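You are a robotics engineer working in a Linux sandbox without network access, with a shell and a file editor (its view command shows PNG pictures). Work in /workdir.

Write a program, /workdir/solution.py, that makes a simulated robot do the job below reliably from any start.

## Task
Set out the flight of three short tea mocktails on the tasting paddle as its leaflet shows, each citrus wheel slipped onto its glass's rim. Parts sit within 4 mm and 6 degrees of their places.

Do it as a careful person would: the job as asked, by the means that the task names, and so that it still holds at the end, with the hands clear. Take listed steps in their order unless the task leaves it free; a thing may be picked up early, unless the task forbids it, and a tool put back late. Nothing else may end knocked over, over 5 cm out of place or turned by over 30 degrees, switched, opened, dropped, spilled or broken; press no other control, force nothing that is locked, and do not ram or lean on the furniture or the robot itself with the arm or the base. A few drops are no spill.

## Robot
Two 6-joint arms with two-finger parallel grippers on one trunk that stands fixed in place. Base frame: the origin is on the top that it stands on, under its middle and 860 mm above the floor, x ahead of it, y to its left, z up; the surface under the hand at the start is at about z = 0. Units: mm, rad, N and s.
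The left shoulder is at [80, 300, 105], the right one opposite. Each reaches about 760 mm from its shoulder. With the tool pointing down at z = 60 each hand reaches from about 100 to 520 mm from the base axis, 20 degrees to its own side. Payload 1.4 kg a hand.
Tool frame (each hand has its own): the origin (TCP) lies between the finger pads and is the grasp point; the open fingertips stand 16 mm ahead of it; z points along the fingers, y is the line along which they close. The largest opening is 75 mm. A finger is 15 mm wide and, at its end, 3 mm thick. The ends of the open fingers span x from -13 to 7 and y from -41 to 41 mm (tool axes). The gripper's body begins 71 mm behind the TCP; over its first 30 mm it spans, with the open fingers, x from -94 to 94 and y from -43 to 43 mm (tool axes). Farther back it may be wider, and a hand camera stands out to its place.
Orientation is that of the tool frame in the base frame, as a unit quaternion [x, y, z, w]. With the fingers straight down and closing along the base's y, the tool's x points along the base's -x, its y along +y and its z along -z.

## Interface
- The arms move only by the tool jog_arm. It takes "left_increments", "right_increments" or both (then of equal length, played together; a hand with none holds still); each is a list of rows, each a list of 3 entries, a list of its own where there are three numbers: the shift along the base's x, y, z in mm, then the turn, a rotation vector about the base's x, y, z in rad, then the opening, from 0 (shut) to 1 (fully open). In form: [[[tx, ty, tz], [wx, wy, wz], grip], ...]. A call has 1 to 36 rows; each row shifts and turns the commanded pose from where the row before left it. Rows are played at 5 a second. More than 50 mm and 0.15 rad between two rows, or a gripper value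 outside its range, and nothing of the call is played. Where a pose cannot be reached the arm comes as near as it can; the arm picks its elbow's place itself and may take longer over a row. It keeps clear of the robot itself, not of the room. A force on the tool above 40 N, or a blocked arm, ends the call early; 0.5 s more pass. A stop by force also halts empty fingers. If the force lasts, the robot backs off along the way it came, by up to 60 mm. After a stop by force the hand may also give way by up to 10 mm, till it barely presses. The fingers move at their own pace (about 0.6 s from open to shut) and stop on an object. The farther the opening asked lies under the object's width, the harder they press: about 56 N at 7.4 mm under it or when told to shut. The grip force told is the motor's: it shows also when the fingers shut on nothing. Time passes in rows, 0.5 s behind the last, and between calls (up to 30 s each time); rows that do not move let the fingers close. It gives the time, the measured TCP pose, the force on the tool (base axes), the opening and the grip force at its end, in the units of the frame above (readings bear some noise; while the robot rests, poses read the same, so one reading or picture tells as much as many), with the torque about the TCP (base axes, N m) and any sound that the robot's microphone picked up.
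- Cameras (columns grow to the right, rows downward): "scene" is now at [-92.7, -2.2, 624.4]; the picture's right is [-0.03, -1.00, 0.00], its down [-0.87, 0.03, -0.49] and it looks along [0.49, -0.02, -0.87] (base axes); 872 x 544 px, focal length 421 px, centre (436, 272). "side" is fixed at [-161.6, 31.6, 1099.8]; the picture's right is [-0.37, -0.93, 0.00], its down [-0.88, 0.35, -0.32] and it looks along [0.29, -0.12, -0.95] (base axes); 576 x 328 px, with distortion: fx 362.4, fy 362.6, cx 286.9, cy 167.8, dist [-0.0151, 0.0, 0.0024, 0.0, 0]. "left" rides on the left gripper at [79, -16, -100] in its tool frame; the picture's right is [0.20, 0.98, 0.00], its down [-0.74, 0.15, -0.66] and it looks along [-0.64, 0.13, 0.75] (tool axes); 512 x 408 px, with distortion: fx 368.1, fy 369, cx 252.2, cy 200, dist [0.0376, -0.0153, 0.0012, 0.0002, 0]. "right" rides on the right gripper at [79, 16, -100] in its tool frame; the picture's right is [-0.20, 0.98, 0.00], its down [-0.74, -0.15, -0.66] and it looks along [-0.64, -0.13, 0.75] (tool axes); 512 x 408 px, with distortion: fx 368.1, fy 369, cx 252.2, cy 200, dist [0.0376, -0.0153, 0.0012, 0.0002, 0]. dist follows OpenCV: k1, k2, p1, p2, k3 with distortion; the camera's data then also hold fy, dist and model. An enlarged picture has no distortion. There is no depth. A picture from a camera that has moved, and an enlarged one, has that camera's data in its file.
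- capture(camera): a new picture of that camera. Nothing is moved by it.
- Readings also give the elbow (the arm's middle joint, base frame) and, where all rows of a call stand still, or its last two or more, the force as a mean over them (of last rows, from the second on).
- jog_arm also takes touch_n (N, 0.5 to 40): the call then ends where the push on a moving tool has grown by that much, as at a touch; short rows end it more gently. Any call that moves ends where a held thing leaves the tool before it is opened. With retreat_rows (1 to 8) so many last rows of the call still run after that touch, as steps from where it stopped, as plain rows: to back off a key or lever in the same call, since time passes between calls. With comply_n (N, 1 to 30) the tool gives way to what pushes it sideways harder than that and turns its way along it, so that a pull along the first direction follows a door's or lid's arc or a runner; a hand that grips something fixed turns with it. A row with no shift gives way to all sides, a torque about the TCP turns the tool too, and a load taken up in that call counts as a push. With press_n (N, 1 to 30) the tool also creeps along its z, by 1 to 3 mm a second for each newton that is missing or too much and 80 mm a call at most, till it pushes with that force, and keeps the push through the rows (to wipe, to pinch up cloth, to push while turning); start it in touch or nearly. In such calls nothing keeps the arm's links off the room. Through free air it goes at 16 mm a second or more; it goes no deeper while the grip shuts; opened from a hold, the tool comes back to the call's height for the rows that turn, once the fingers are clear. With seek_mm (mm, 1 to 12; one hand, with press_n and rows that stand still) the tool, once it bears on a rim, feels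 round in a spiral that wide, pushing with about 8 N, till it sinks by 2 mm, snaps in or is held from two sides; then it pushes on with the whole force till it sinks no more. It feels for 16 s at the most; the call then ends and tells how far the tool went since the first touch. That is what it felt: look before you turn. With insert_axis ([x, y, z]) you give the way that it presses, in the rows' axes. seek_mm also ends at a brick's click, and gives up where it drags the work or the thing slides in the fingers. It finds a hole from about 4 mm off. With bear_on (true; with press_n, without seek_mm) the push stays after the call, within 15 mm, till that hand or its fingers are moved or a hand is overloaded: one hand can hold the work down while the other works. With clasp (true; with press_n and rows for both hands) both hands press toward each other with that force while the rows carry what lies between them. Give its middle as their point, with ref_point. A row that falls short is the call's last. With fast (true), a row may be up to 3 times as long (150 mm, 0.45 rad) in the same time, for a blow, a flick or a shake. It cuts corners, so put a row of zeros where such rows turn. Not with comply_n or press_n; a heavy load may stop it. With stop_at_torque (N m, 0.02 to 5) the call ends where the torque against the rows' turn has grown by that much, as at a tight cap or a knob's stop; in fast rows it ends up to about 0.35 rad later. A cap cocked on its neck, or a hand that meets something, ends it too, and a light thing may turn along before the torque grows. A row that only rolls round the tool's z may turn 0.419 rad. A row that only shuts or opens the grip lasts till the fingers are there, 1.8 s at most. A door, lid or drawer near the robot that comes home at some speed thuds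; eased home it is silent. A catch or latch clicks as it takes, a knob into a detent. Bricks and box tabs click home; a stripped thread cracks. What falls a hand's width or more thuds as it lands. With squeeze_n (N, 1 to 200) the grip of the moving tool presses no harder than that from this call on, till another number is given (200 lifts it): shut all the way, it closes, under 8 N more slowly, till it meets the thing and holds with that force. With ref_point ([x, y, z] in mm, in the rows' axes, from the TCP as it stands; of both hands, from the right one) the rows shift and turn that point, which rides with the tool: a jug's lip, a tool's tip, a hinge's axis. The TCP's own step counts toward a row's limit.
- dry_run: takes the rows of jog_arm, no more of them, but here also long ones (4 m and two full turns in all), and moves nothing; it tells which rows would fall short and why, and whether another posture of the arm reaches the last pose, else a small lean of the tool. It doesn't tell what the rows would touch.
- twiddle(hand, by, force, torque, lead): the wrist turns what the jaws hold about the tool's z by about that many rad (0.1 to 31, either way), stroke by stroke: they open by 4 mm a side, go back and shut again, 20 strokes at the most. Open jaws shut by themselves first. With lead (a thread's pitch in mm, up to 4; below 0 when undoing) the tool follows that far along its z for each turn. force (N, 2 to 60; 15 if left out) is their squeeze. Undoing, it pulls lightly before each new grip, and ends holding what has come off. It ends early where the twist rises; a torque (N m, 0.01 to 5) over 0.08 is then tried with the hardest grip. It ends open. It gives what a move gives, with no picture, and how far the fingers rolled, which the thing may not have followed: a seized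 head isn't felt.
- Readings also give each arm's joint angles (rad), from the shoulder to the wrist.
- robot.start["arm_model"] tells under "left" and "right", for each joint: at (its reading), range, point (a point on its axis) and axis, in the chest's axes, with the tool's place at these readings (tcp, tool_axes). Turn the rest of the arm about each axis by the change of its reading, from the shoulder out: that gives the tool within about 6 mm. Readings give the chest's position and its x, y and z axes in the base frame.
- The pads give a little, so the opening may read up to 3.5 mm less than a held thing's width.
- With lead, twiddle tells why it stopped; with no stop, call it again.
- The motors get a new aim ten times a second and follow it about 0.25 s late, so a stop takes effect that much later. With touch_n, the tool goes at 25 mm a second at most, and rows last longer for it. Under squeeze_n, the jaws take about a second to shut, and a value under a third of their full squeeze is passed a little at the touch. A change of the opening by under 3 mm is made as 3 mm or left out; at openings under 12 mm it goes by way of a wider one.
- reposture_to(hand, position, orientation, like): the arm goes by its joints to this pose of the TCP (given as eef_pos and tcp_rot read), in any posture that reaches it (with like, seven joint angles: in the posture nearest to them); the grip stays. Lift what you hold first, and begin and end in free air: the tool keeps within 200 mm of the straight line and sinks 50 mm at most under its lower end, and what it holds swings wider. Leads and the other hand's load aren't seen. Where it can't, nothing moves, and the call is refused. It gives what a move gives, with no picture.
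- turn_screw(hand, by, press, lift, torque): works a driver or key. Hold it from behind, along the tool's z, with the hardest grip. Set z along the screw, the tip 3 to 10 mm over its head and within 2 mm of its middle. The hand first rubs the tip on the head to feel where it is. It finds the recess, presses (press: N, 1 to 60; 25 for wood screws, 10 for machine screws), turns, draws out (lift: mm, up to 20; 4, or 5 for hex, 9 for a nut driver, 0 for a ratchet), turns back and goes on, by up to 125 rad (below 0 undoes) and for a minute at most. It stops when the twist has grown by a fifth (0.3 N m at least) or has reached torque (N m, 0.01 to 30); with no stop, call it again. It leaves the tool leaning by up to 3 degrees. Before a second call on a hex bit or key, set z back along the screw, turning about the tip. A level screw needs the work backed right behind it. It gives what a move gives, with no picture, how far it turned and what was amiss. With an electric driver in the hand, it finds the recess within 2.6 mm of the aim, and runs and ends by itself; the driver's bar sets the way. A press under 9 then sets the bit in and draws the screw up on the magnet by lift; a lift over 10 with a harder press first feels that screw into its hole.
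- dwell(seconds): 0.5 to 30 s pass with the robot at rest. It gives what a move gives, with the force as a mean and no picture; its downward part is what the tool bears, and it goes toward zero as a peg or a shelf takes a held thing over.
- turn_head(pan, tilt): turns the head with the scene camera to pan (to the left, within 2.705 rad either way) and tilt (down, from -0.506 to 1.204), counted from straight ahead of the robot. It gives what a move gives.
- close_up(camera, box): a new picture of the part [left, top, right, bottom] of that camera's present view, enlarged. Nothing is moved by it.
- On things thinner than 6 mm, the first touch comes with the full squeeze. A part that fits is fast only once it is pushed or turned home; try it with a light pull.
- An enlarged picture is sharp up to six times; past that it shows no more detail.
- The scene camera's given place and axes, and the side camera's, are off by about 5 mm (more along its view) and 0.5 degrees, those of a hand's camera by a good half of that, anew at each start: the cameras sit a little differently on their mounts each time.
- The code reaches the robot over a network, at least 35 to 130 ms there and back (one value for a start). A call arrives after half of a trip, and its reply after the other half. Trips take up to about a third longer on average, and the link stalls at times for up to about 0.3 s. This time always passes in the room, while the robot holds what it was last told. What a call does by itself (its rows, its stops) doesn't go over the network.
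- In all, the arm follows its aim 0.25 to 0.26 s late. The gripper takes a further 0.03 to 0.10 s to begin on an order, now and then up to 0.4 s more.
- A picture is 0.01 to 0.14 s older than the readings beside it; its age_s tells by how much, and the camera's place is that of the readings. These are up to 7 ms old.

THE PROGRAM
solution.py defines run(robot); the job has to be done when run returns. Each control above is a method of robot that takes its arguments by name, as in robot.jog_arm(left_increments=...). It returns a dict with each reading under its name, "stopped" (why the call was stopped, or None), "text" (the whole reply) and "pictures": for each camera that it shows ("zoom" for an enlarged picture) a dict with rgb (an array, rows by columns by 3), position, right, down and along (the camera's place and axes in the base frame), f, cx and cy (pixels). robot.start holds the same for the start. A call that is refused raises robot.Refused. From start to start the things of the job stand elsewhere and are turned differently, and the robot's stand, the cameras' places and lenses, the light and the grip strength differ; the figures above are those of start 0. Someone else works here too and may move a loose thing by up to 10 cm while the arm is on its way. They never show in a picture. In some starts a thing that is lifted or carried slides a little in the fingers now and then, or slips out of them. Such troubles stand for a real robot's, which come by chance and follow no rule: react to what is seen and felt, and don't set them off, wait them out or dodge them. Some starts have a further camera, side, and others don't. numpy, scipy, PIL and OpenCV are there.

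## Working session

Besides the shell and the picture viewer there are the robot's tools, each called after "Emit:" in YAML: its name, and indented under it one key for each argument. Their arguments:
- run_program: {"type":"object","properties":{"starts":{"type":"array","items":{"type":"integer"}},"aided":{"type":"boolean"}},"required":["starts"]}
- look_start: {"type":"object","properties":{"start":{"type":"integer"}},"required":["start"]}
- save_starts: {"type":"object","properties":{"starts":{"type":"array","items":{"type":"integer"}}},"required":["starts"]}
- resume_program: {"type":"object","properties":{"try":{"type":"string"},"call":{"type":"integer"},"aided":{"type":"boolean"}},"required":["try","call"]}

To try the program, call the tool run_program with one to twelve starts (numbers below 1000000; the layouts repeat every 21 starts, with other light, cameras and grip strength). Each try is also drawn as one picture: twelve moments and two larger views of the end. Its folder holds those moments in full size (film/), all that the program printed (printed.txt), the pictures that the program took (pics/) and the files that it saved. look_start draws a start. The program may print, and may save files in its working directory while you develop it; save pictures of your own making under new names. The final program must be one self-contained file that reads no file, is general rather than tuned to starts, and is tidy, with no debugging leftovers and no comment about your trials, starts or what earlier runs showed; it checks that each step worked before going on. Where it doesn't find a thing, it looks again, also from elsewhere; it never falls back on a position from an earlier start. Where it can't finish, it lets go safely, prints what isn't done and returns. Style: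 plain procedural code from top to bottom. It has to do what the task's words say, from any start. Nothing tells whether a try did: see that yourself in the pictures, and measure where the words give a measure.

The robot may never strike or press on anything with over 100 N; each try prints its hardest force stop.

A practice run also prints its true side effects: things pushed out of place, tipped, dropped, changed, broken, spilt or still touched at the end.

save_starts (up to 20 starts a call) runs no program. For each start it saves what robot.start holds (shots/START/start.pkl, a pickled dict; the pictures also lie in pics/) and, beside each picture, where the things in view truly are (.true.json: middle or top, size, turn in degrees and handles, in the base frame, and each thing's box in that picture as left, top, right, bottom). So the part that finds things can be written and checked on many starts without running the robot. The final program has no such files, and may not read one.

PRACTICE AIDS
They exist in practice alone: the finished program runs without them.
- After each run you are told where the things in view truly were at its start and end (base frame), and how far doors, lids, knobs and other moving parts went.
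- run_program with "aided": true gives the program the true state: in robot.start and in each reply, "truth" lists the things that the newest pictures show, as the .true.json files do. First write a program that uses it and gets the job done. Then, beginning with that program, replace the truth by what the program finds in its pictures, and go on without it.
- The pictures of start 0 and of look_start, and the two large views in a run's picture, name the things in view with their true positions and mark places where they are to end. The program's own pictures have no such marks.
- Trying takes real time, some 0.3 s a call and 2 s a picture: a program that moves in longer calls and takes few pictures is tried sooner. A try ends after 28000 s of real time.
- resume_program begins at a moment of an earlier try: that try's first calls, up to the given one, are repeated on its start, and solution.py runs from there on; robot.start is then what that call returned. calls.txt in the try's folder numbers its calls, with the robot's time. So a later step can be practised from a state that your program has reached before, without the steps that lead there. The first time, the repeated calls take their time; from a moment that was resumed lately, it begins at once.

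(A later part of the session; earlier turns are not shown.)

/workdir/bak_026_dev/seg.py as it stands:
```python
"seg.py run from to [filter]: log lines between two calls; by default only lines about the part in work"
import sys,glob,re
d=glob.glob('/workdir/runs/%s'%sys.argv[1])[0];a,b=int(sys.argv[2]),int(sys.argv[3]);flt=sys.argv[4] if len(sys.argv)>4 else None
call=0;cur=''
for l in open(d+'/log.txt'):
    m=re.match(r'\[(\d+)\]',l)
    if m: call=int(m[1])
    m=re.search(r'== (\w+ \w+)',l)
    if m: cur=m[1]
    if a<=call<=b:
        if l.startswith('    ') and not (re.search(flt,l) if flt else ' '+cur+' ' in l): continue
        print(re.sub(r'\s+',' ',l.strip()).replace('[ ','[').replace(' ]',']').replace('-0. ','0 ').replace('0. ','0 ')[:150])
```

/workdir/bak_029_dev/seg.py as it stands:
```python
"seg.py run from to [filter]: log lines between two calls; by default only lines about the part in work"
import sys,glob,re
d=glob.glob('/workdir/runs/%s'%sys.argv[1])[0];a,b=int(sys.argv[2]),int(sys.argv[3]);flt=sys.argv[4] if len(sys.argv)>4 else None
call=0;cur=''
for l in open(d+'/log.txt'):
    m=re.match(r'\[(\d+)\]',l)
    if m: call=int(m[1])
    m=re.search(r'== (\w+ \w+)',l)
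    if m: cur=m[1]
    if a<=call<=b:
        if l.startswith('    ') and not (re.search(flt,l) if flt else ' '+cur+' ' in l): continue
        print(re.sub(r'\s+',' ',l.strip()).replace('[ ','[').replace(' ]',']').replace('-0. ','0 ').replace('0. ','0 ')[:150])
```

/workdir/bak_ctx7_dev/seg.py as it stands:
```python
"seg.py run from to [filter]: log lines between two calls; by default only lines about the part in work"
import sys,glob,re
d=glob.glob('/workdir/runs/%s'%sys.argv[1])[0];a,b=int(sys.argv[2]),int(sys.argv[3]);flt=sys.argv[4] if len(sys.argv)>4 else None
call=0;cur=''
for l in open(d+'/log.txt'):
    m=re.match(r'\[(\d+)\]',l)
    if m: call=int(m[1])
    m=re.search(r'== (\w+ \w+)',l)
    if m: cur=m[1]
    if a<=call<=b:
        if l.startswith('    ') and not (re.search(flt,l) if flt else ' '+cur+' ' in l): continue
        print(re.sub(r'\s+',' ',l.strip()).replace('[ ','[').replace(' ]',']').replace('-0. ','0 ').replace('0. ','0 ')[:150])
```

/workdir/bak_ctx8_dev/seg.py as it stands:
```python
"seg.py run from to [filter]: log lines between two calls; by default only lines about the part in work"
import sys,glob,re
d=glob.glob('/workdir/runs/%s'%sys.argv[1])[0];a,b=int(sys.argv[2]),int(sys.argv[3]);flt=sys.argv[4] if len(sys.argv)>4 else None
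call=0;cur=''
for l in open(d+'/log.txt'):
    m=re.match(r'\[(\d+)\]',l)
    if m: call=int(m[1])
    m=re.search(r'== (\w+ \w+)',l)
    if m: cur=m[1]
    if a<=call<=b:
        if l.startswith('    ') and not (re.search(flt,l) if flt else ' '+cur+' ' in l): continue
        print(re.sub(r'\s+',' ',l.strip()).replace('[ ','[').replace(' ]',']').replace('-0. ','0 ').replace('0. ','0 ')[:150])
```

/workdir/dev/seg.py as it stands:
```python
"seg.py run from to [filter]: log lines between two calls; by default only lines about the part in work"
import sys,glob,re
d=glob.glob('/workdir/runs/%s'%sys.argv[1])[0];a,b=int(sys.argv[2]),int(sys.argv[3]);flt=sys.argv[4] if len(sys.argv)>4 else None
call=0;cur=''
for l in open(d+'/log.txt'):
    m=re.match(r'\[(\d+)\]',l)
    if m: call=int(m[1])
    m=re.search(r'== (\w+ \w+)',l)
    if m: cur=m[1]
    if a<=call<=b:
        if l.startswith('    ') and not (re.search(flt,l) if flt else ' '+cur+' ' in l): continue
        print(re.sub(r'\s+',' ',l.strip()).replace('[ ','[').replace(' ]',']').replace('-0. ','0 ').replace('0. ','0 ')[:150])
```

Emit:
run_program:
  starts: [68,69,70,71,74,75,76,77,78,81,82,88]
  aided: true

```text
start 68: the program ran to its end; ended at 1558 s after 1265 calls; force stops 0; side effects: none; picture: runs/029_start68/film.png
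truly, at the start (base frame, mm): tasting paddle middle [263.0, 37.0, 9.0], turned -93.0 degrees; small tulip glass middle [385.0, 305.0, 45.0], turned -116.0 degrees; ice ball middle [293.0, 260.0, 15.0], turned 26.0 degrees; orange wheel middle [400.0, -206.0, 27.0], turned -90.0 degrees; red mocktail flask middle [162.0, -309.0, 49.0], turned 51.0 degrees; red name card middle [438.0, 31.0, 26.0], turned -77.0 degrees; small tulip glass middle [362.0, 459.0, 45.0], turned 32.0 degrees; ice ball middle [125.0, 221.0, 15.0], turned 64.0 degrees; lemon wheel middle [284.0, -206.0, 27.0], turned -90.0 degrees; yellow mocktail flask middle [347.0, -375.0, 49.0], turned 12.0 degrees; yellow name card middle [456.0, -43.0, 26.0], turned -77.0 degrees; small tulip glass middle [84.0, 89.0, 45.0], turned -77.0 degrees; ice ball middle [164.0, 394.0, 15.0], turned 19.0 degrees; lime wheel middle [342.0, -206.0, 27.0], turned -90.0 degrees; green mocktail flask middle [255.0, -303.0, 49.0], turned 157.0 degrees; green name card middle [421.0, 105.0, 26.0], turned -77.0 degrees
truly, at the end (base frame, mm): tasting paddle middle [263.0, 37.0, 9.0], turned -93.0 degrees; small tulip glass middle [241.0, -32.0, 57.0], turned -149.0 degrees; ice ball middle [242.0, -33.0, 39.0], turned -50.0 degrees; orange wheel middle [251.0, 140.0, 98.0], turned -91.0 degrees; red mocktail flask middle [317.0, 164.0, 57.0], turned 79.0 degrees; red name card middle [204.0, 169.0, 28.0], turned -93.0 degrees; small tulip glass middle [245.0, 67.0, 57.0], turned -74.0 degrees; ice ball middle [251.0, 168.0, 39.0], turned 22.0 degrees; lemon wheel middle [244.0, 40.0, 98.0], turned -92.0 degrees; yellow mocktail flask middle [311.0, 64.0, 57.0], turned 70.0 degrees; yellow name card middle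 [200.0, 69.0, 28.0], turned -93.0 degrees; small tulip glass middle [251.0, 167.0, 57.0], turned -51.0 degrees; ice ball middle [245.0, 67.0, 39.0], turned -13.0 degrees; lime wheel middle [239.0, -60.0, 98.0], turned -93.0 degrees; green mocktail flask middle [307.0, -36.0, 57.0], turned -177.0 degrees; green name card middle [195.0, -29.0, 28.0], turned -93.0 degrees

start 69: the program ran to its end; ended at 1482 s after 1206 calls; force stops 0; side effects: none; picture: runs/029_start69/film.png
truly, at the start (base frame, mm): tasting paddle middle [327.0, -15.0, 9.0], turned -95.0 degrees; small tulip glass middle [119.0, -8.0, 45.0], turned 122.0 degrees; ice ball middle [38.0, 162.0, 15.0], turned -33.0 degrees; orange wheel middle [360.0, -272.0, 27.0], turned -89.0 degrees; red mocktail flask middle [146.0, -196.0, 49.0], turned 129.0 degrees; red name card middle [469.0, -44.0, 26.0], turned -90.0 degrees; small tulip glass middle [347.0, 422.0, 45.0], turned 129.0 degrees; ice ball middle [352.0, 317.0, 15.0], turned 79.0 degrees; lemon wheel middle [244.0, -274.0, 27.0], turned -89.0 degrees; yellow mocktail flask middle [385.0, -351.0, 49.0], turned 146.0 degrees; yellow name card middle [468.0, -120.0, 26.0], turned -90.0 degrees; small tulip glass middle [392.0, 241.0, 45.0], turned -91.0 degrees; ice ball middle [92.0, 415.0, 15.0], turned 84.0 degrees; lime wheel middle [302.0, -273.0, 27.0], turned -89.0 degrees; green mocktail flask middle [288.0, -357.0, 49.0], turned -31.0 degrees; green name card middle [469.0, 32.0, 26.0], turned -90.0 degrees
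truly, at the end (base frame, mm): tasting paddle middle [327.0, -15.0, 9.0], turned -95.0 degrees; small tulip glass middle [303.0, -82.0, 57.0], turned 57.0 degrees; ice ball middle [312.0, 17.0, 39.0], turned -15.0 degrees; orange wheel middle [318.0, 89.0, 98.0], turned -94.0 degrees; red mocktail flask middle [386.0, 111.0, 57.0], turned -146.0 degrees; red name card middle [274.0, 120.0, 28.0], turned -95.0 degrees; small tulip glass middle [321.0, 117.0, 57.0], turned 79.0 degrees; ice ball middle [304.0, -82.0, 39.0], turned 30.0 degrees; lemon wheel middle [309.0, -12.0, 98.0], turned -94.0 degrees; yellow mocktail flask middle [377.0, 11.0, 57.0], turned -173.0 degrees; yellow name card middle [266.0, 21.0, 28.0], turned -95.0 degrees; small tulip glass middle [312.0, 16.0, 57.0], turned -128.0 degrees; ice ball middle [321.0, 117.0, 39.0], turned 16.0 degrees; lime wheel middle [299.0, -110.0, 98.0], turned -97.0 degrees; green mocktail flask middle [368.0, -89.0, 57.0], turned 9.0 degrees; green name card middle [257.0, -79.0, 28.0], turned -95.0 degrees

start 70: the program ran to its end; ended at 1849 s after 1750 calls; force stops 0; side effects: none; picture: runs/029_start70/film.png
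truly, at the start (base frame, mm): tasting paddle middle [304.0, 45.0, 9.0], turned -94.0 degrees; small tulip glass middle [343.0, 436.0, 45.0], turned -83.0 degrees; ice ball middle [167.0, 19.0, 15.0], turned 43.0 degrees; orange wheel middle [405.0, -224.0, 27.0], turned -95.0 degrees; red mocktail flask middle [138.0, -249.0, 49.0], turned 16.0 degrees; red name card middle [452.0, 104.0, 26.0], turned -93.0 degrees; small tulip glass middle [425.0, 321.0, 45.0], turned -96.0 degrees; ice ball middle [193.0, 499.0, 15.0], turned -131.0 degrees; lemon wheel middle [290.0, -213.0, 27.0], turned -95.0 degrees; yellow mocktail flask middle [417.0, -316.0, 49.0], turned 60.0 degrees; yellow name card middle [448.0, 28.0, 26.0], turned -93.0 degrees; small tulip glass middle [457.0, 419.0, 45.0], turned 82.0 degrees; ice ball middle [107.0, 150.0, 15.0], turned 135.0 degrees; lime wheel middle [347.0, -218.0, 27.0], turned -95.0 degrees; green mocktail flask middle [456.0, -125.0, 49.0], turned 154.0 degrees; green name card middle [456.0, 180.0, 26.0], turned -93.0 degrees
truly, at the end (base frame, mm): tasting paddle middle [305.0, 46.0, 9.0], turned -94.0 degrees; small tulip glass middle [282.0, -22.0, 57.0], turned -146.0 degrees; ice ball middle [289.0, 77.0, 39.0], turned 96.0 degrees; orange wheel middle [295.0, 149.0, 98.0], turned -92.0 degrees; red mocktail flask middle [363.0, 172.0, 57.0], turned 39.0 degrees; red name card middle [251.0, 180.0, 28.0], turned -94.0 degrees; small tulip glass middle [296.0, 177.0, 57.0], turned -161.0 degrees; ice ball middle [283.0, -22.0, 39.0], turned 104.0 degrees; lemon wheel middle [288.0, 49.0, 98.0], turned -98.0 degrees; yellow mocktail flask middle [355.0, 72.0, 57.0], turned -65.0 degrees; yellow name card middle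 [244.0, 80.0, 28.0], turned -94.0 degrees; small tulip glass middle [290.0, 77.0, 57.0], turned 3.0 degrees; ice ball middle [297.0, 167.0, 39.0], turned 143.0 degrees; lime wheel middle [281.0, -50.0, 98.0], turned -92.0 degrees; green mocktail flask middle [347.0, -28.0, 57.0], turned 150.0 degrees; green name card middle [235.0, -19.0, 28.0], turned -94.0 degrees

start 71: the program ran to its end; ended at 1383 s after 1175 calls; force stops 0; side effects: none; picture: runs/029_start71/film.png
truly, at the start (base frame, mm): tasting paddle middle [331.0, -111.0, 9.0], turned -91.0 degrees; small tulip glass middle [447.0, 134.0, 45.0], turned -141.0 degrees; ice ball middle [86.0, -13.0, 15.0], turned 3.0 degrees; orange wheel middle [389.0, -399.0, 27.0], turned -83.0 degrees; red mocktail flask middle [164.0, -189.0, 49.0], turned 81.0 degrees; red name card middle [456.0, -163.0, 26.0], turned -91.0 degrees; small tulip glass middle [331.0, 316.0, 45.0], turned 88.0 degrees; ice ball middle [343.0, 249.0, 15.0], turned 146.0 degrees; lemon wheel middle [274.0, -414.0, 27.0], turned -83.0 degrees; yellow mocktail flask middle [201.0, -494.0, 49.0], turned -119.0 degrees; yellow name card middle [454.0, -239.0, 26.0], turned -91.0 degrees; small tulip glass middle [413.0, 262.0, 45.0], turned 170.0 degrees; ice ball middle [208.0, -70.0, 15.0], turned -111.0 degrees; lime wheel middle [331.0, -407.0, 27.0], turned -83.0 degrees; green mocktail flask middle [355.0, -528.0, 49.0], turned -2.0 degrees; green name card middle [458.0, -87.0, 26.0], turned -91.0 degrees
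truly, at the end (base frame, mm): tasting paddle middle [331.0, -111.0, 9.0], turned -91.0 degrees; small tulip glass middle [311.0, -180.0, 57.0], turned -172.0 degrees; ice ball middle [316.0, 20.0, 39.0], turned 41.0 degrees; orange wheel middle [315.0, -8.0, 98.0], turned -95.0 degrees; red mocktail flask middle [382.0, 17.0, 57.0], turned 110.0 degrees; red name card middle [270.0, 20.0, 28.0], turned -91.0 degrees; small tulip glass middle [316.0, 20.0, 57.0], turned 71.0 degrees; ice ball middle [313.0, -80.0, 39.0], turned 113.0 degrees; lemon wheel middle [312.0, -108.0, 98.0], turned -90.0 degrees; yellow mocktail flask middle [380.0, -82.0, 57.0], turned -30.0 degrees; yellow name card middle [268.0, -79.0, 28.0], turned -91.0 degrees; small tulip glass middle [313.0, -80.0, 57.0], turned 124.0 degrees; ice ball middle [312.0, -180.0, 39.0], turned 156.0 degrees; lime wheel middle [311.0, -208.0, 98.0], turned -93.0 degrees; green mocktail flask middle [378.0, -182.0, 57.0], turned 58.0 degrees; green name card middle [265.0, -179.0, 28.0], turned -91.0 degrees

start 74: the program ran to its end; ended at 1340 s after 1172 calls; force stops 0; side effects: none; picture: runs/029_start74/film.png
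truly, at the start (base frame, mm): tasting paddle middle [316.0, 75.0, 9.0], turned -89.0 degrees; small tulip glass middle [354.0, 541.0, 45.0], turned 42.0 degrees; ice ball middle [346.0, 354.0, 15.0], turned 5.0 degrees; orange wheel middle [371.0, -181.0, 27.0], turned -87.0 degrees; red mocktail flask middle [469.0, -93.0, 49.0], turned 35.0 degrees; red name card middle [435.0, 69.0, 26.0], turned -91.0 degrees; small tulip glass middle [178.0, 217.0, 45.0], turned 129.0 degrees; ice ball middle [461.0, 261.0, 15.0], turned 26.0 degrees; lemon wheel middle [255.0, -187.0, 27.0], turned -87.0 degrees; yellow mocktail flask middle [97.0, -20.0, 49.0], turned -177.0 degrees; yellow name card middle [435.0, -7.0, 26.0], turned -91.0 degrees; small tulip glass middle [428.0, 358.0, 45.0], turned -59.0 degrees; ice ball middle [382.0, 466.0, 15.0], turned -103.0 degrees; lime wheel middle [313.0, -184.0, 27.0], turned -87.0 degrees; green mocktail flask middle [389.0, -286.0, 49.0], turned 51.0 degrees; green name card middle [436.0, 145.0, 26.0], turned -91.0 degrees
truly, at the end (base frame, mm): tasting paddle middle [316.0, 75.0, 9.0], turned -89.0 degrees; small tulip glass middle [297.0, 105.0, 57.0], turned -31.0 degrees; ice ball middle [300.0, 4.0, 39.0], turned -54.0 degrees; orange wheel middle [295.0, 177.0, 98.0], turned -86.0 degrees; red mocktail flask middle [362.0, 205.0, 57.0], turned 36.0 degrees; red name card middle [249.0, 202.0, 28.0], turned -89.0 degrees; small tulip glass middle [295.0, 204.0, 57.0], turned 130.0 degrees; ice ball middle [298.0, 197.0, 39.0], turned 86.0 degrees; lemon wheel middle [297.0, 77.0, 98.0], turned -87.0 degrees; yellow mocktail flask middle [364.0, 105.0, 57.0], turned 50.0 degrees; yellow name card middle [251.0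, 102.0, 28.0], turned -89.0 degrees; small tulip glass middle [299.0, 5.0, 57.0], turned -88.0 degrees; ice ball middle [300.0, 104.0, 39.0], turned -175.0 degrees; lime wheel middle [300.0, -23.0, 98.0], turned -88.0 degrees; green mocktail flask middle [365.0, 6.0, 57.0], turned 82.0 degrees; green name card middle [253.0, 4.0, 28.0], turned -89.0 degrees

start 75: the program ran to its end; ended at 1351 s after 1173 calls; force stops 0; side effects: none; picture: runs/029_start75/film.png
truly, at the start (base frame, mm): tasting paddle middle [304.0, -24.0, 9.0], turned -88.0 degrees; small tulip glass middle [150.0, 141.0, 45.0], turned -6.0 degrees; ice ball middle [450.0, 262.0, 15.0], turned 42.0 degrees; orange wheel middle [345.0, -264.0, 27.0], turned -90.0 degrees; red mocktail flask middle [432.0, -393.0, 49.0], turned 60.0 degrees; red name card middle [434.0, 23.0, 26.0], turned -93.0 degrees; small tulip glass middle [380.0, 426.0, 45.0], turned -93.0 degrees; ice ball middle [154.0, 23.0, 15.0], turned 135.0 degrees; lemon wheel middle [229.0, -265.0, 27.0], turned -90.0 degrees; yellow mocktail flask middle [442.0, -233.0, 49.0], turned 61.0 degrees; yellow name card middle [430.0, -53.0, 26.0], turned -93.0 degrees; small tulip glass middle [360.0, 300.0, 45.0], turned 23.0 degrees; ice ball middle [125.0, 217.0, 15.0], turned 81.0 degrees; lime wheel middle [287.0, -264.0, 27.0], turned -90.0 degrees; green mocktail flask middle [367.0, -356.0, 49.0], turned 80.0 degrees; green name card middle [438.0, 99.0, 26.0], turned -93.0 degrees
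truly, at the end (base frame, mm): tasting paddle middle [304.0, -24.0, 9.0], turned -88.0 degrees; small tulip glass middle [288.0, -94.0, 57.0], turned -50.0 degrees; ice ball middle [286.0, 6.0, 39.0], turned -16.0 degrees; orange wheel middle [283.0, 79.0, 98.0], turned -87.0 degrees; red mocktail flask middle [349.0, 108.0, 57.0], turned 106.0 degrees; red name card middle [236.0, 105.0, 28.0], turned -88.0 degrees; small tulip glass middle [282.0, 106.0, 57.0], turned -136.0 degrees; ice ball middle [289.0, -94.0, 39.0], turned 93.0 degrees; lemon wheel middle [287.0, -21.0, 98.0], turned -89.0 degrees; yellow mocktail flask middle [351.0, 7.0, 57.0], turned 93.0 degrees; yellow name card middle [241.0, 5.0, 28.0], turned -88.0 degrees; small tulip glass middle [286.0, 6.0, 57.0], turned -20.0 degrees; ice ball middle [282.0, 106.0, 39.0], turned 42.0 degrees; lime wheel middle [289.0, -121.0, 98.0], turned -86.0 degrees; green mocktail flask middle [354.0, -92.0, 57.0], turned 127.0 degrees; green name card middle [242.0, -95.0, 28.0], turned -88.0 degrees

start 76: the program ran to its end; ended at 1277 s after 1135 calls; force stops 0; side effects: none; picture: runs/029_start76/film.png
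truly, at the start (base frame, mm): tasting paddle middle [298.0, -55.0, 9.0], turned -93.0 degrees; small tulip glass middle [367.0, 204.0, 45.0], turned -33.0 degrees; ice ball middle [138.0, 32.0, 15.0], turned -41.0 degrees; orange wheel middle [353.0, -292.0, 27.0], turned -91.0 degrees; red mocktail flask middle [312.0, -425.0, 49.0], turned -5.0 degrees; red name card middle [437.0, -33.0, 26.0], turned -86.0 degrees; small tulip glass middle [215.0, 395.0, 45.0], turned -154.0 degrees; lemon wheel middle [237.0, -290.0, 27.0], turned -91.0 degrees; yellow mocktail flask middle [454.0, -201.0, 49.0], turned 91.0 degrees; yellow name card middle [442.0, -109.0, 26.0], turned -86.0 degrees; small tulip glass middle [310.0, 305.0, 45.0], turned 118.0 degrees; ice ball middle [110.0, 93.0, 15.0], turned -171.0 degrees; lime wheel middle [295.0, -291.0, 27.0], turned -91.0 degrees; green mocktail flask middle [162.0, -332.0, 49.0], turned 141.0 degrees; green name card middle [431.0, 43.0, 26.0], turned -86.0 degrees; garnish rail middle [295.0, -291.0, 16.0], turned -1.0 degrees
truly, at the end (base frame, mm): tasting paddle middle [298.0, -55.0, 9.0], turned -93.0 degrees; small tulip glass middle [277.0, -124.0, 57.0], turned -66.0 degrees; ice ball middle [276.0, -123.0, 39.0], turned -102.0 degrees; orange wheel middle [286.0, 48.0, 98.0], turned -93.0 degrees; red mocktail flask middle [351.0, 72.0, 57.0], turned 83.0 degrees; red name card middle [239.0, 78.0, 28.0], turned -92.0 degrees; small tulip glass middle [286.0, 76.0, 57.0], turned 143.0 degrees; lemon wheel middle [279.0, -51.0, 98.0], turned -92.0 degrees; yellow mocktail flask middle [347.0, -27.0, 57.0], turned 119.0 degrees; yellow name card middle [235.0, -23.0, 28.0], turned -92.0 degrees;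 small tulip glass middle [281.0, -24.0, 57.0], turned 41.0 degrees; ice ball middle [281.0, -23.0, 39.0], turned -143.0 degrees; lime wheel middle [275.0, -151.0, 98.0], turned -96.0 degrees; green mocktail flask middle [343.0, -127.0, 57.0], turned 174.0 degrees; green name card middle [230.0, -122.0, 28.0], turned -93.0 degrees; menu sheet middle [15.0, 558.0, 1.0], its own corners [[-96.0, 523.0, 0.0], [112.0, 494.0, 0.0], [126.0, 593.0, 0.0], [-82.0, 622.0, 0.0]], 100% lying open

start 77: the program ran to its end; ended at 1329 s after 1210 calls; force stops 0; side effects: none; picture: runs/029_start77/film.png
truly, at the start (base frame, mm): tasting paddle middle [289.0, -104.0, 9.0], turned 81.0 degrees; small tulip glass middle [224.0, 359.0, 45.0], turned -101.0 degrees; ice ball middle [101.0, 171.0, 15.0], turned 4.0 degrees; orange wheel middle [296.0, -363.0, 27.0], turned -83.0 degrees; red mocktail flask middle [436.0, -309.0, 49.0], turned -124.0 degrees; red name card middle [447.0, -54.0, 26.0], turned -85.0 degrees; small tulip glass middle [403.0, 310.0, 45.0], turned -177.0 degrees; ice ball middle [129.0, -113.0, 15.0], turned -49.0 degrees; lemon wheel middle [181.0, -377.0, 27.0], turned -83.0 degrees; yellow mocktail flask middle [302.0, -496.0, 49.0], turned -14.0 degrees; yellow name card middle [453.0, -130.0, 26.0], turned -85.0 degrees; small tulip glass middle [456.0, 204.0, 45.0], turned 57.0 degrees; ice ball middle [367.0, 171.0, 15.0], turned -9.0 degrees; lime wheel middle [238.0, -370.0, 27.0], turned -83.0 degrees; green mocktail flask middle [231.0, -516.0, 49.0], turned -45.0 degrees; green name card middle [440.0, 22.0, 26.0], turned -85.0 degrees
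truly, at the end (base frame, mm): tasting paddle middle [289.0, -104.0, 9.0], turned 81.0 degrees; small tulip glass middle [319.0, -37.0, 57.0], turned 175.0 degrees; ice ball middle [319.0, -37.0, 39.0], turned 0.0 degrees; orange wheel middle [292.0, -208.0, 98.0], turned -101.0 degrees; red mocktail flask middle [221.0, -224.0, 57.0], turned -118.0 degrees; small tulip glass middle [302.0, -136.0, 57.0], turned 129.0 degrees; ice ball middle [286.0, -235.0, 39.0], turned -116.0 degrees; lemon wheel middle [306.0, -109.0, 98.0], turned -101.0 degrees; yellow mocktail flask middle [237.0, -125.0, 57.0], turned 53.0 degrees; yellow name card middle [348.0, -144.0, 28.0], turned 81.0 degrees; small tulip glass middle [287.0, -236.0, 57.0], turned 18.0 degrees; ice ball middle [302.0, -136.0, 39.0], turned -22.0 degrees; lime wheel middle [323.0, -10.0, 98.0], turned 81.0 degrees; green mocktail flask middle [252.0, -27.0, 57.0], turned 82.0 degrees; green name card middle [364.0, -44.0, 28.0], turned -99.0 degrees; menu sheet middle [15.0, 508.0, 1.0], its own corners [[-96.0, 473.0, 0.0], [112.0, 444.0, 0.0], [126.0, 543.0, 0.0], [-82.0, 572.0, 0.0]], 100% lying open

start 78: the program ran to its end; ended at 1284 s after 1135 calls; force stops 0; side effects: none; picture: runs/029_start78/film.png
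truly, at the start (base frame, mm): tasting paddle middle [302.0, 78.0, 9.0], turned -87.0 degrees; small tulip glass middle [122.0, 190.0, 45.0], turned 44.0 degrees; ice ball middle [322.0, 535.0, 15.0], turned -118.0 degrees; orange wheel middle [346.0, -198.0, 27.0], turned -91.0 degrees; red mocktail flask middle [100.0, -143.0, 49.0], turned -129.0 degrees; red name card middle [444.0, 91.0, 26.0], turned -91.0 degrees; small tulip glass middle [452.0, 525.0, 45.0], turned -92.0 degrees; ice ball middle [385.0, 448.0, 15.0], turned 119.0 degrees; lemon wheel middle [230.0, -197.0, 27.0], turned -91.0 degrees; yellow mocktail flask middle [453.0, -119.0, 49.0], turned -25.0 degrees; yellow name card middle [442.0, 15.0, 26.0], turned -91.0 degrees; small tulip glass middle [337.0, 342.0, 45.0], turned 104.0 degrees; ice ball middle [321.0, 414.0, 15.0], turned -108.0 degrees; lime wheel middle [288.0, -197.0, 27.0], turned -91.0 degrees; green mocktail flask middle [462.0, -304.0, 49.0], turned -142.0 degrees; green name card middle [445.0, 167.0, 26.0], turned -91.0 degrees
truly, at the end (base frame, mm): tasting paddle middle [302.0, 78.0, 9.0], turned -87.0 degrees; small tulip glass middle [277.0, 207.0, 57.0], turned 62.0 degrees; ice ball middle [291.0, 106.0, 39.0], turned 143.0 degrees; orange wheel middle [281.0, 180.0, 98.0], turned 96.0 degrees; red mocktail flask middle [343.0, 211.0, 57.0], turned -4.0 degrees; red name card middle [231.0, 204.0, 28.0], turned -87.0 degrees; small tulip glass middle [281.0, 107.0, 57.0], turned -166.0 degrees; ice ball middle [277.0, 206.0, 39.0], turned 90.0 degrees; lemon wheel middle [284.0, 80.0, 98.0], turned -87.0 degrees; yellow mocktail flask middle [348.0, 110.0, 57.0], turned 6.0 degrees; yellow name card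 middle [236.0, 104.0, 28.0], turned -87.0 degrees; small tulip glass middle [288.0, 8.0, 57.0], turned 78.0 degrees; ice ball middle [287.0, 8.0, 39.0], turned 169.0 degrees; lime wheel middle [289.0, -20.0, 98.0], turned -89.0 degrees; green mocktail flask middle [354.0, 11.0, 57.0], turned -109.0 degrees; green name card middle [241.0, 5.0, 28.0], turned -87.0 degrees

start 81: the program ran to its end; ended at 1333 s after 1136 calls; force stops 0; side effects: none; picture: runs/029_start81/film.png
truly, at the start (base frame, mm): tasting paddle middle [320.0, 74.0, 9.0], turned -94.0 degrees; small tulip glass middle [330.0, 412.0, 45.0], turned 88.0 degrees; ice ball middle [234.0, 516.0, 15.0], turned -169.0 degrees; orange wheel middle [314.0, -183.0, 27.0], turned -84.0 degrees; red mocktail flask middle [445.0, -203.0, 49.0], turned -145.0 degrees; red name card middle [458.0, 124.0, 26.0], turned -85.0 degrees; small tulip glass middle [314.0, 525.0, 45.0], turned 41.0 degrees; ice ball middle [133.0, 372.0, 15.0], turned 155.0 degrees; lemon wheel middle [198.0, -195.0, 27.0], turned -84.0 degrees; yellow mocktail flask middle [235.0, -337.0, 49.0], turned -172.0 degrees; yellow name card middle [464.0, 48.0, 26.0], turned -85.0 degrees; small tulip glass middle [96.0, 146.0, 45.0], turned -99.0 degrees; ice ball middle [174.0, 131.0, 15.0], turned 62.0 degrees; lime wheel middle [256.0, -189.0, 27.0], turned -84.0 degrees; green mocktail flask middle [103.0, 12.0, 49.0], turned 61.0 degrees; green name card middle [451.0, 200.0, 26.0], turned -85.0 degrees
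truly, at the end (base frame, mm): tasting paddle middle [320.0, 74.0, 9.0], turned -94.0 degrees; small tulip glass middle [304.0, 106.0, 57.0], turned 55.0 degrees; ice ball middle [303.0, 106.0, 39.0], turned 95.0 degrees; orange wheel middle [310.0, 177.0, 98.0], turned 89.0 degrees; red mocktail flask middle [377.0, 202.0, 57.0], turned -120.0 degrees; red name card middle [264.0, 209.0, 28.0], turned -94.0 degrees; small tulip glass middle [298.0, 6.0, 57.0], turned -37.0 degrees; ice ball middle [311.0, 203.0, 39.0], turned 63.0 degrees; lemon wheel middle [302.0, 78.0, 98.0], turned -92.0 degrees; yellow mocktail flask middle [369.0, 101.0, 57.0], turned -70.0 degrees; yellow name card middle [258.0, 109.0, 28.0], turned -94.0 degrees; small tulip glass middle [311.0, 205.0, 57.0], turned -57.0 degrees; ice ball middle [298.0, 6.0, 39.0], turned 103.0 degrees; lime wheel middle [297.0, -22.0, 98.0], turned -94.0 degrees; green mocktail flask middle [363.0, 2.0, 57.0], turned 102.0 degrees; green name card middle [251.0, 9.0, 28.0], turned -93.0 degrees

start 82: the program ran to its end; ended at 1352 s after 1195 calls; force stops 0; side effects: none; picture: runs/029_start82/film.png
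truly, at the start (base frame, mm): tasting paddle middle [315.0, 88.0, 9.0], turned -91.0 degrees; small tulip glass middle [346.0, 548.0, 45.0], turned -91.0 degrees; ice ball middle [367.0, 316.0, 15.0], turned -52.0 degrees; orange wheel middle [324.0, -146.0, 27.0], turned -82.0 degrees; red mocktail flask middle [441.0, -327.0, 49.0], turned 153.0 degrees; red name card middle [454.0, 163.0, 26.0], turned -101.0 degrees; small tulip glass middle [144.0, 484.0, 45.0], turned 70.0 degrees; ice ball middle [118.0, 79.0, 15.0], turned 144.0 degrees; lemon wheel middle [209.0, -162.0, 27.0], turned -82.0 degrees; yellow mocktail flask middle [282.0, -264.0, 49.0], turned 43.0 degrees; yellow name card middle [440.0, 89.0, 26.0], turned -101.0 degrees; small tulip glass middle [339.0, 426.0, 45.0], turned 137.0 degrees; ice ball middle [111.0, 135.0, 15.0], turned 12.0 degrees; lime wheel middle [266.0, -154.0, 27.0], turned -82.0 degrees; green mocktail flask middle [279.0, -335.0, 49.0], turned 76.0 degrees; green name card middle [469.0, 238.0, 26.0], turned -101.0 degrees
truly, at the end (base frame, mm): tasting paddle middle [315.0, 88.0, 9.0], turned -91.0 degrees; small tulip glass middle [297.0, 119.0, 57.0], turned -152.0 degrees; ice ball middle [299.0, 219.0, 39.0], turned -84.0 degrees; orange wheel middle [298.0, 191.0, 98.0], turned -92.0 degrees; red mocktail flask middle [366.0, 217.0, 57.0], turned -178.0 degrees; red name card middle [253.0, 219.0, 28.0], turned -91.0 degrees; small tulip glass middle [296.0, 19.0, 57.0], turned -21.0 degrees; ice ball middle [296.0, 19.0, 39.0], turned 174.0 degrees; lemon wheel middle [294.0, 92.0, 98.0], turned -95.0 degrees; yellow mocktail flask middle [363.0, 118.0, 57.0], turned 103.0 degrees; yellow name card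 middle [251.0, 119.0, 28.0], turned -91.0 degrees; small tulip glass middle [300.0, 219.0, 57.0], turned 106.0 degrees; ice ball middle [299.0, 118.0, 39.0], turned 41.0 degrees; lime wheel middle [295.0, -8.0, 98.0], turned -91.0 degrees; green mocktail flask middle [361.0, 18.0, 57.0], turned 120.0 degrees; green name card middle [249.0, 20.0, 28.0], turned -92.0 degrees

start 88: the program ran to its end; ended at 1308 s after 1145 calls; force stops 0; side effects: none; picture: runs/029_start88/film.png
truly, at the start (base frame, mm): tasting paddle middle [325.0, 94.0, 9.0], turned -94.0 degrees; small tulip glass middle [340.0, 538.0, 45.0], turned 80.0 degrees; ice ball middle [147.0, 429.0, 15.0], turned 83.0 degrees; orange wheel middle [376.0, -222.0, 27.0], turned -112.0 degrees; red mocktail flask middle [161.0, -88.0, 49.0], turned -161.0 degrees; red name card middle [452.0, 151.0, 26.0], turned -91.0 degrees; small tulip glass middle [446.0, 472.0, 45.0], turned 67.0 degrees; ice ball middle [144.0, 133.0, 15.0], turned -141.0 degrees; lemon wheel middle [269.0, -178.0, 27.0], turned -112.0 degrees; yellow mocktail flask middle [222.0, -306.0, 49.0], turned 146.0 degrees; yellow name card middle [451.0, 75.0, 26.0], turned -91.0 degrees; small tulip glass middle [466.0, 358.0, 45.0], turned 27.0 degrees; ice ball middle [390.0, 342.0, 15.0], turned -116.0 degrees; lime wheel middle [323.0, -200.0, 27.0], turned -112.0 degrees; green mocktail flask middle [319.0, -310.0, 49.0], turned -142.0 degrees; green name card middle [454.0, 227.0, 26.0], turned -91.0 degrees
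truly, at the end (base frame, mm): tasting paddle middle [325.0, 94.0, 9.0], turned -94.0 degrees; small tulip glass middle [302.0, 26.0, 57.0], turned 1.0 degrees; ice ball middle [317.0, 221.0, 39.0], turned -18.0 degrees; orange wheel middle [315.0, 197.0, 98.0], turned 86.0 degrees; red mocktail flask middle [382.0, 220.0, 57.0], turned -103.0 degrees; red name card middle [269.0, 228.0, 28.0], turned -94.0 degrees; small tulip glass middle [315.0, 225.0, 57.0], turned 50.0 degrees; ice ball middle [303.0, 26.0, 39.0], turned -130.0 degrees; lemon wheel middle [307.0, 97.0, 98.0], turned -93.0 degrees; yellow mocktail flask middle [374.0, 120.0, 57.0], turned -130.0 degrees; yellow name card middle [263.0, 128.0, 28.0], turned -94.0 degrees; small tulip glass middle [309.0, 124.0, 57.0], turned 8.0 degrees; ice ball middle [310.0, 124.0, 39.0], turned -148.0 degrees; lime wheel middle [298.0, -1.0, 98.0], turned -98.0 degrees; green mocktail flask middle [368.0, 20.0, 57.0], turned -116.0 degrees; green name card middle [256.0, 28.0, 28.0], turned -94.0 degrees
```

```bash
cd /workdir; export OMP_NUM_THREADS=1 OPENBLAS_NUM_THREADS=1; python dev/judge.py 029 | cut -c1-260; python tmp/b1.py 029 | cut -c1-220; python tmp/c1.py 029
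```

```text
68 f 2/0 2/0 1/0 | g 1/0 2/0 1/0 | b 1 2 1 | w 1/13+2 2/13+1 2/13+0 | c 2/0 2/0 1/0
      [56] Trying again: the right arm was stopped: right hand out of reach, approached as far as the arm can.
      [58] Trying again: no clear way for the right arm.
      [63] Trying again: the right arm was stopped: right hand out of reach, approached as far as the arm can.
      [126] Trying again: the red flask did not go in.
      [678] Trying again: the right arm was stopped: right hand out of reach, approached as far as the arm can.
      [793] The ball 16 cannot be made out on its place, nor anywhere else.
      [813] The ball 14 cannot be made out on its place, nor anywhere else.
69 f 1/0 1/0 1/0 | g 1/0 0/0 1/0 | b 1 1 1 | w 1/14+1 2/13+1 2/14-2 | c 1/0 1/0 0/0
70 f 1/0 1/0 2/0 | g 0/0 1/0 1/0 | b 10 0 1 | w 1/14+2 1/14-4 1/13+2 | c 1/0 1/0 1/3
      [102] Trying again: the red flask did not go in.
      [152] Trying again: the red flask did not go in.
      [198] Trying again: the red flask did not go in.
      [240] Trying again: the red flask did not go in.
      [300] Trying again: the red flask did not go in.
      [345] Trying again: the red flask did not go in.
      [883] The ball 14 cannot be made out on its place, nor anywhere else.
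      [1575] The red card does not sit right; setting it again.
71 f 1/0 1/0 1/0 | g 1/0 1/0 1/0 | b 1 1 1 | w 1/14-4 1/13+1 1/13-2 | c 1/0 1/0 1/0
74 f 1/0 1/0 1/0 | g 1/0 1/0 1/0 | b 8 2 1 | w 2/14+3 1/13+2 1/13+1 | c 2/0 2/0 0/0
      [1005] Trying again: the yellow card is not where it was.
75 f 1/0 1/0 1/0 | g 1/0 1/0 1/0 | b 1 1 1 | w 1/14+1 1/13-1 1/14+2 | c 1/0 2/4 1/0
      [1148] The yellow card does not sit right; setting it again.
      [1148] Trying again: no way is found to take the yellow card again, so it stays as it is.
76 f 3/0 1/0 1/0 | g 1/0 1/0 0/0 | b 1 1 | w 1/13+0 2/14+1 0/14-3 | c 2/0 2/0 1/0
      [199] Trying again: the green flask has slid in the fingers.
77 f 1/0 1/0 1/0 | g 1/0 0/0 2/0 | b 0 0 2 | w 2/13-2 1/14-2 2/13+0 | c 1/0 1/0 1/0
      [959] The red card does not sit right; setting it again.
78 f 1/0 1/0 1/0 | g 1/0 2/0 1/0 | b 1 8 1 | w 2/13+3 0/13+0 1/13-2 | c 1/0 1/0 1/0
81 f 2/0 2/0 1/0 | g 0/0 1/0 1/0 | b 2 2 1 | w 1/13+3 1/13+2 2/13+0 | c 2/0 1/0 1/0
82 f 1/0 2/0 2/0 | g 1/0 1/0 1/0 | b 1 1 1 | w 1/14-1 3/12-4 1/14+0 | c 0/0 1/0 1/0
      [959] The green card does not sit right; setting it again.
      [1170] The yellow card does not sit right; setting it again.
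      [1170] Trying again: no way is found to take the yellow card again, so it stays as it is.
88 f 1/0 2/0 1/0 | g 1/0 1/0 1/0 | b 4 1 1 | w 1/13+0 1/13+1 3/13-4 | c 1/0 1/0 1/0
start68 initial [1.0, 1.0, 0.0]
start69 initial [1.0, 1.0, 0.0]
start70 1249 release 1255 orange wheel ball [-1.  0.] [  0. -10.] wheel z 112.0 r 31.0 tilt 12 gtilt [0, 0, 0, 0, 0, 1, 0, 0, 1]
start70 initial [1.0, 1.0, 1.0]
start71 initial [0.0, 0.0, 1.0]
start74 762 release 764 orange wheel ball [1. 0.] [ 1. -3.] wheel z 106.0 r 30.0 tilt 12 gtilt [0, 0, 0, 0, 0, 0, 1, 0, 0]
start74 1144 release 1143 yellow card ball [0. 0.] [ 3. -1.] wheel z 98.0 r 28.0 tilt 13 gtilt [0, 0, 0, 0, 0, 0, 0, 0, 0]
start74 initial [1.0, 1.0, 0.0]
start75 initial [0.0, 1.0, 0.0]
start76 746 release 749 orange wheel ball [-1.  0.] [  1. -10.] wheel z 110.0 r 30.0 tilt 12 gtilt [0, 0, 0, 0, 0, 1, 0, 0, 0]
start76 initial [1.0, 1.0, 1.0]
start77 initial [0.0, 1.0, 0.0]
start78 1109 release 1106 yellow card ball [0. 0.] [ 9. -1.] wheel z 98.0 r 28.0 tilt 13 gtilt [0, 0, 0, 0, 1, 1, 0, 0, 0]
start78 initial [0.0, 1.0, 1.0]
start81 initial [1.0, 0.0, 0.0]
start82 1159 release 1158 yellow card ball [-1.  0.] [ 2. -1.] wheel z 98.0 r 27.0 tilt 12 gtilt [0, 0, 0, 0, 0, 0, 0, 0, 0]
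start82 initial [1.0, 0.0, 1.0]
start88 742 release 746 orange wheel ball [0. 0.] [ 1. -9.] wheel z 113.0 r 31.0 tilt 13 gtilt [0, 0, 0, 0, 0, 1, 0, 0, 1]
start88 initial [0.0, 1.0, 1.0]
029 68 r e+0.5 z0 t1>0000 | g e+2.9 z0 t3>0000 | y e+1.5 z1 t2>0020
029 69 r e+0.3 z1 t1>0000 | g e-0.2 z0 t1>0000 | y e+1.6 z0 t1>2000 G1
029 70 g e+2.8 z2 t3>1014 | r e+2.5 z0 t4>4777 | r e+1.4 z0 t2>0010 | y e+0.9 z0 t2>0000
029 71 r e-1.8 z4 t1>0000 | y e+1.5 z1 t2>0000 | g e+0.6 z1 t0>0000
029 74 r e+0.4 z0 t0>0000 | g e+0.1 z1 t1>0000 | y e+0.5 z1 t1>0000
029 75 g e+1.5 z1 t1>0000 | r e+0.2 z1 t1>0000 | y e+1.6 z0 t2>0024
029 76 r e+0.4 z1 t0>0000 | g e-0.2 z0 t0>0000 | y e+1.0 z1 t1>0000
029 77 r e+3.1 z0 t3>7777 | r e+1.1 z1 t2>0000 | y e+1.6 z1 t3>0000 | g e+3.7 z3 t1>0000
029 78 r e+0.9 z0 t1>0000 | g e-0.2 z1 t0>0000 | y e+1.0 z1 t1>0000 G1
029 81 g e+2.3 z0 t2>0010 | r e+0.4 z1 t0>0000 | y e+1.3 z1 t1>0000
029 82 g e+2.8 z2 t3>3333 | g e+0.0 z1 t0>3333 | r e+2.7 z0 t3>0100 | y e+1.4 z2 t2>0000
029 88 g e+2.1 z1 t2>0010 | r e+2.1 z0 t2>0000 | y e+0.9 z1 t1>0000
```

```bash
cd /workdir && export OMP_NUM_THREADS=1 OPENBLAS_NUM_THREADS=1; cat tmp/b3.py; python dev/seg.py 029_start76 715 752 | cut -c1-200; python tmp/b3.py 029_start76 735 752 'orange wheel' | cut -c1-220
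```

```text
import sys,glob,pickle,re,numpy as np
run,a,b=sys.argv[1],int(sys.argv[2]),int(sys.argv[3]);pat=sys.argv[4]
L=pickle.load(open('/workdir/runs/%s/log.pkl'%run,'rb'));T=[r['truth'] for n,k,r in L if len(r.get('truth',[]))>12][-1]
p=[t for t in T if 'paddle' in t['name']][0];an=np.radians(p['yaw']);R=np.array([[np.cos(an),-np.sin(an),0],[np.sin(an),np.cos(an),0],[0,0,1]])
f=lambda c:(np.array(c)-p['centre'])@R+(30,0,9);x0=float(sys.argv[5]) if len(sys.argv)>5 else None
for i in range(a,b+1):
    n,k,r=L[i]
    if n!='jog_arm': continue
    h='left' if 'left_increments' in k else 'right';s=''
    for t in r['truth']:
        c=f(t['centre'])
        if re.search(pat,t['name']) and (x0 is None or abs(c[0]-x0)<50): s+=' %s %.0f,%.0f,%.0f/%d%s'%(t['name'].split()[-1][0],*c,t['tilt'],'%+d'%((t['yaw']-p['yaw']+90)%180-90) if re.search('wheel|card',t['name']) else '')
    print(i,len(k[h+'_increments']),'%.1f %.0fN'%(r[h+'_width'],r[h+'_grasp_force']),'%.0f,%.0f,%.0f'%tuple(f(r[h+'_eef_pos'])),s)
[716] travel right [275.3 40.5 141.8] miss [-0.4 -3. 0.6]
r orange wheel 0.56/170 [-0.1 -3.1 -2.1 0.4 -3.3 0.4] err [-6.7 5. 0.9] tilt 7/8.9
r orange wheel 0.48/170 [0 0 0.1 0 0 0.] err [-6.1 4.1 1.5] tilt 8/9.0
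[726] glide 0.7 0.1 in 7
r orange wheel 0.49/169 [0 0 0 0 0 0.] err [-5.3 4.3 0.8] tilt 11/12.4
[730] glide 0.8 0.3 in 2
r orange wheel 0.46/169 [0 0 0 0 0 0.] err [-5.6 4.4 0.4] tilt 11/12.6
[747] glide 0.0 0.5 in 15
r orange wheel 0.47/170 [0 0 0 -0.1 0.1 0.] err [-6.2 4.8 -0.2] tilt 12/13.1
[749] release orange wheel [-0.1 1.4 0.2 0.1 0.2 0.3] grip [-0.6 -0.1 -13.1]
735 1 39.6 4N -69,-22,136  w -67,-18,128/11+0
736 1 39.6 5N -69,-21,134  w -67,-18,125/11+0
737 1 39.6 5N -68,-22,131  w -66,-19,122/11+0
738 1 39.6 5N -69,-22,130  w -67,-18,122/11+0
739 1 39.6 4N -69,-23,128  w -67,-19,119/11+0
740 1 39.6 4N -70,-22,127  w -67,-18,119/11+0
741 1 39.6 4N -71,-23,126  w -68,-18,117/12+0
742 1 39.6 5N -71,-23,123  w -68,-19,115/12+1
743 1 39.6 4N -72,-22,123  w -69,-18,115/12+1
744 1 39.6 4N -71,-22,122  w -69,-18,114/12+1
745 1 39.6 5N -72,-23,119  w -69,-18,111/12+1
746 1 39.6 5N -72,-22,118  w -70,-18,110/12+1
747 1 39.6 5N -73,-22,116  w -70,-17,108/12+1
750 3 57.8 0N -72,-22,115  w -72,-17,98/13+0
751 1 57.8 0N -73,-21,117  w -72,-17,98/13+0
752 1 57.8 0N -72,-21,120  w -72,-17,98/13+0
```

```bash
cd /workdir && export OMP_NUM_THREADS=1 OPENBLAS_NUM_THREADS=1; python tmp/b3.py 029_start76 738 751 'orange wheel|glass|ball' -100 | cut -c1-220;  python dev/seg.py 029_start76 716 749 'glass|paddle' | cut -c1-160; echo; python tmp/b3.py 029_start88 728 748 'orange wheel|glass|ball' -100 | cut -c1-220; python dev/seg.py 029_start88 700 748 'glass|wheel|glide' | cut -c1-160
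```

```text
738 1 39.6 5N -69,-22,130  w -67,-18,122/11+0 g -100,-19,57/0 b -100,-20,39/38
739 1 39.6 4N -69,-23,128  w -67,-19,119/11+0 g -100,-19,57/0 b -100,-20,39/38
740 1 39.6 4N -70,-22,127  w -67,-18,119/11+0 g -100,-19,57/0 b -100,-20,39/38
741 1 39.6 4N -71,-23,126  w -68,-18,117/12+0 g -100,-19,57/0 b -100,-20,39/37
742 1 39.6 5N -71,-23,123  w -68,-19,115/12+1 g -100,-19,57/0 b -99,-20,39/36
743 1 39.6 4N -72,-22,123  w -69,-18,115/12+1 g -100,-19,57/0 b -99,-20,39/36
744 1 39.6 4N -71,-22,122  w -69,-18,114/12+1 g -100,-19,57/0 b -99,-20,39/36
745 1 39.6 5N -72,-23,119  w -69,-18,111/12+1 g -99,-19,57/1 b -97,-20,39/27
746 1 39.6 5N -72,-22,118  w -70,-18,110/12+1 g -100,-19,57/0 b -90,-17,39/7
747 1 39.6 5N -73,-22,116  w -70,-17,108/12+1 g -100,-19,57/0 b -90,-17,39/7
750 3 57.8 0N -72,-22,115  w -72,-17,98/13+0 g -100,-19,57/0
751 1 57.8 0N -73,-21,117  w -72,-17,98/13+0 g -100,-19,57/0
[716] travel right [275.3 40.5 141.8] miss [-0.4 -3. 0.6]
r paddle 0.28/60 [-0.5 -1.3 -0.8 -0.2 0 -0.] err [-4.8 4.4 -0.] tilt 0/0.0
s paddle 0.34/35 [0 0 0 0 0 -0.] err [-4.8 4.3 -0.] tilt 0/0.0
r glass 7 0.37/123 [-0.3 0.1 0.2 0 0 -0.1] err [-6.7 4. -0.1] tilt 0/0.1
s glass 7 0.59/121 [0 0 0 0 0 -0.] err [-6.7 4. -0.1] tilt 0/0.1
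[726] glide 0.7 0.1 in 7
r paddle 0.35/63 [-1.4 0.9 0 0.1 0.2 0.] err [-4.8 4.3 -0.] tilt 0/0.0
s paddle 0.29/33 [0 0 0 0 0 -0.] err [-4.8 4.3 -0.] tilt 0/0.0
r glass 7 0.34/123 [0 0 0.3 0 0.1 -0.] err [-6.6 3.9 -0.1] tilt 0/0.1
s glass 7 0.62/117 [0 0 0 0 0 -0.] err [-6.6 3.9 -0.1] tilt 0/0.1
[730] glide 0.8 0.3 in 2
r paddle 0.26/59 [0.1 -0.1 -0.1 0 0 -0.] err [-4.8 4.3 -0.] tilt 0/0.0
s paddle 0.33/33 [0 0 0 0 0 -0.] err [-4.8 4.3 -0.] tilt 0/0.0
r glass 7 0.36/124 [0 0 0.1 0 0 -0.] err [-6.6 4. -0.1] tilt 0/0.1
s glass 7 0.63/118 [0 0 0 0 0 -0.] err [-6.6 4. -0.1] tilt 0/0.1
[747] glide 0.0 0.5 in 15
r paddle 0.28/46 [-0.5 -0.6 -0.8 0 0 0.1] err [-4.8 4.3 -0.] tilt 0/0.0
s paddle 0.42/43 [0 0 0 0 0 0.] err [-4.8 4.2 -0.] tilt 0/0.0
r glass 7 0.32/120 [-0.4 -0.3 0.8 0.1 0 0.1] err [-6.6 3.9 -0.] tilt 0/0.1
s glass 7 0.59/98 [0 0 0 0 0 -0.] err [-6.6 3.9 -0.1] tilt 0/0.1
[749] release orange wheel [-0.1 1.4 0.2 0.1 0.2 0.3] grip [-0.6 -0.1 -13.1]

728 1 38.9 8N -69,-19,136  b -100,-19,39/20 w -63,-17,133/13+1 g -100,-19,57/0
729 1 38.9 8N -70,-20,136  b -100,-19,39/20 w -64,-17,132/13+1 g -100,-19,57/0
732 1 38.9 8N -70,-20,134  b -100,-19,39/20 w -64,-18,130/13+1 g -100,-19,57/0
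733 1 38.9 8N -71,-20,133  b -100,-19,39/20 w -65,-17,129/13+1 g -100,-19,57/0
734 1 38.9 8N -71,-20,132  b -100,-19,39/20 w -65,-17,128/13+1 g -100,-19,57/0
735 1 38.9 8N -72,-20,130  b -100,-19,39/20 w -66,-18,126/13+1 g -100,-19,57/0
736 1 38.9 7N -72,-20,127  b -100,-19,39/20 w -66,-18,123/13+1 g -100,-19,57/0
737 1 38.9 8N -72,-19,128  b -100,-19,39/20 w -67,-17,124/13+1 g -100,-19,57/0
738 1 38.9 7N -73,-20,126  b -100,-19,39/20 w -67,-17,122/13+1 g -100,-19,57/0
739 1 38.9 8N -73,-20,123  b -100,-19,39/20 w -67,-17,119/13+1 g -100,-19,57/0
740 1 38.9 8N -74,-20,123  b -100,-19,39/20 w -68,-17,119/13+1 g -100,-19,57/0
741 1 38.9 8N -74,-20,118  b -98,-19,39/21 w -68,-17,114/13+1 g -99,-19,57/1
742 1 38.9 8N -75,-19,117  b -90,-17,39/40 w -68,-17,113/13+1 g -99,-19,57/0
743 1 38.9 8N -75,-19,115  b -90,-17,39/41 w -68,-17,111/13+1 g -99,-19,57/0
744 1 38.9 8N -75,-21,112  b -89,-17,39/41 w -69,-18,108/13+1 g -99,-19,57/1
747 3 54.8 0N -76,-21,112  b -96,-17,39/20 w -72,-17,98/12+0 g -100,-19,57/0
748 1 54.8 0N -77,-19,117  b -96,-17,39/20 w -72,-17,98/12+0 g -100,-19,57/0
[700] glide 0.2 0.6 in 5
[701] shut 38.9 8.6
[709] glide 0.4 0.2 in 8
r orange wheel 0.64/164 [0.3 -0.4 -0.4 -0.7 -0.1 -0.5] err [3.6 2.1 0.4] tilt 0/1.2
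[713] travel right [321.8 186. 148.6] miss [2. -3.2 6.]
r orange wheel 0.62/163 [-0.3 0.6 2.4 -0.3 -2.5 -0.2] err [-0.4 6.1 -1.2] tilt 16/15.4
r glass 7 0.38/133 [-0.3 -0.2 0.2 0.3 -0.1 0.2] err [3.9 1.8 -0.] tilt 0/0.1
s glass 7 0.54/81 [0 0 0 0 0 -0.] err [3.9 1.8 -0.] tilt 0/0.1
r orange wheel 0.42/162 [0 0 0.1 0 -0.1 -0.] err [1.9 5. -1.8] tilt 16/15.3
[729] glide -0.0 0.2 in 13
r glass 7 0.39/121 [0 -0.1 0 0 0 0.] err [3.8 1.8 -0.] tilt 0/0.1
s glass 7 0.50/77 [0 0 0 0 0 -0.] err [3.8 1.8 -0.] tilt 0/0.1
r orange wheel 0.43/162 [0 0 0 0 0 0.] err [1.5 3.5 -1.4] tilt 13/12.5
[744] glide -0.6 1.0 in 13
r glass 7 0.36/116 [-0.1 -0.4 0 0.1 0 0.1] err [3.8 2.8 -0.] tilt 1/0.1
s glass 7 0.55/43 [0 0.1 0 0 0 -0.] err [3.8 2.8 -0.] tilt 1/0.1
[746] WIDE glass 7 True 0.36 0.55 0.47 0.65 0.44 0.41 [-0.1 0.1 0.7 0.3 0.6 -0.] err [3.7 2.5 0.7] tilt 1/0.7
r orange wheel 0.42/162 [0 0.1 -0.1 -0.9 -0.1 -0.1] err [2.1 3.6 -0.6] tilt 13/12.5
[746] release orange wheel [-0.3 -0.4 -1.8 1.7 0 -179.8] grip [2.5 -2.8 -15.9]
```

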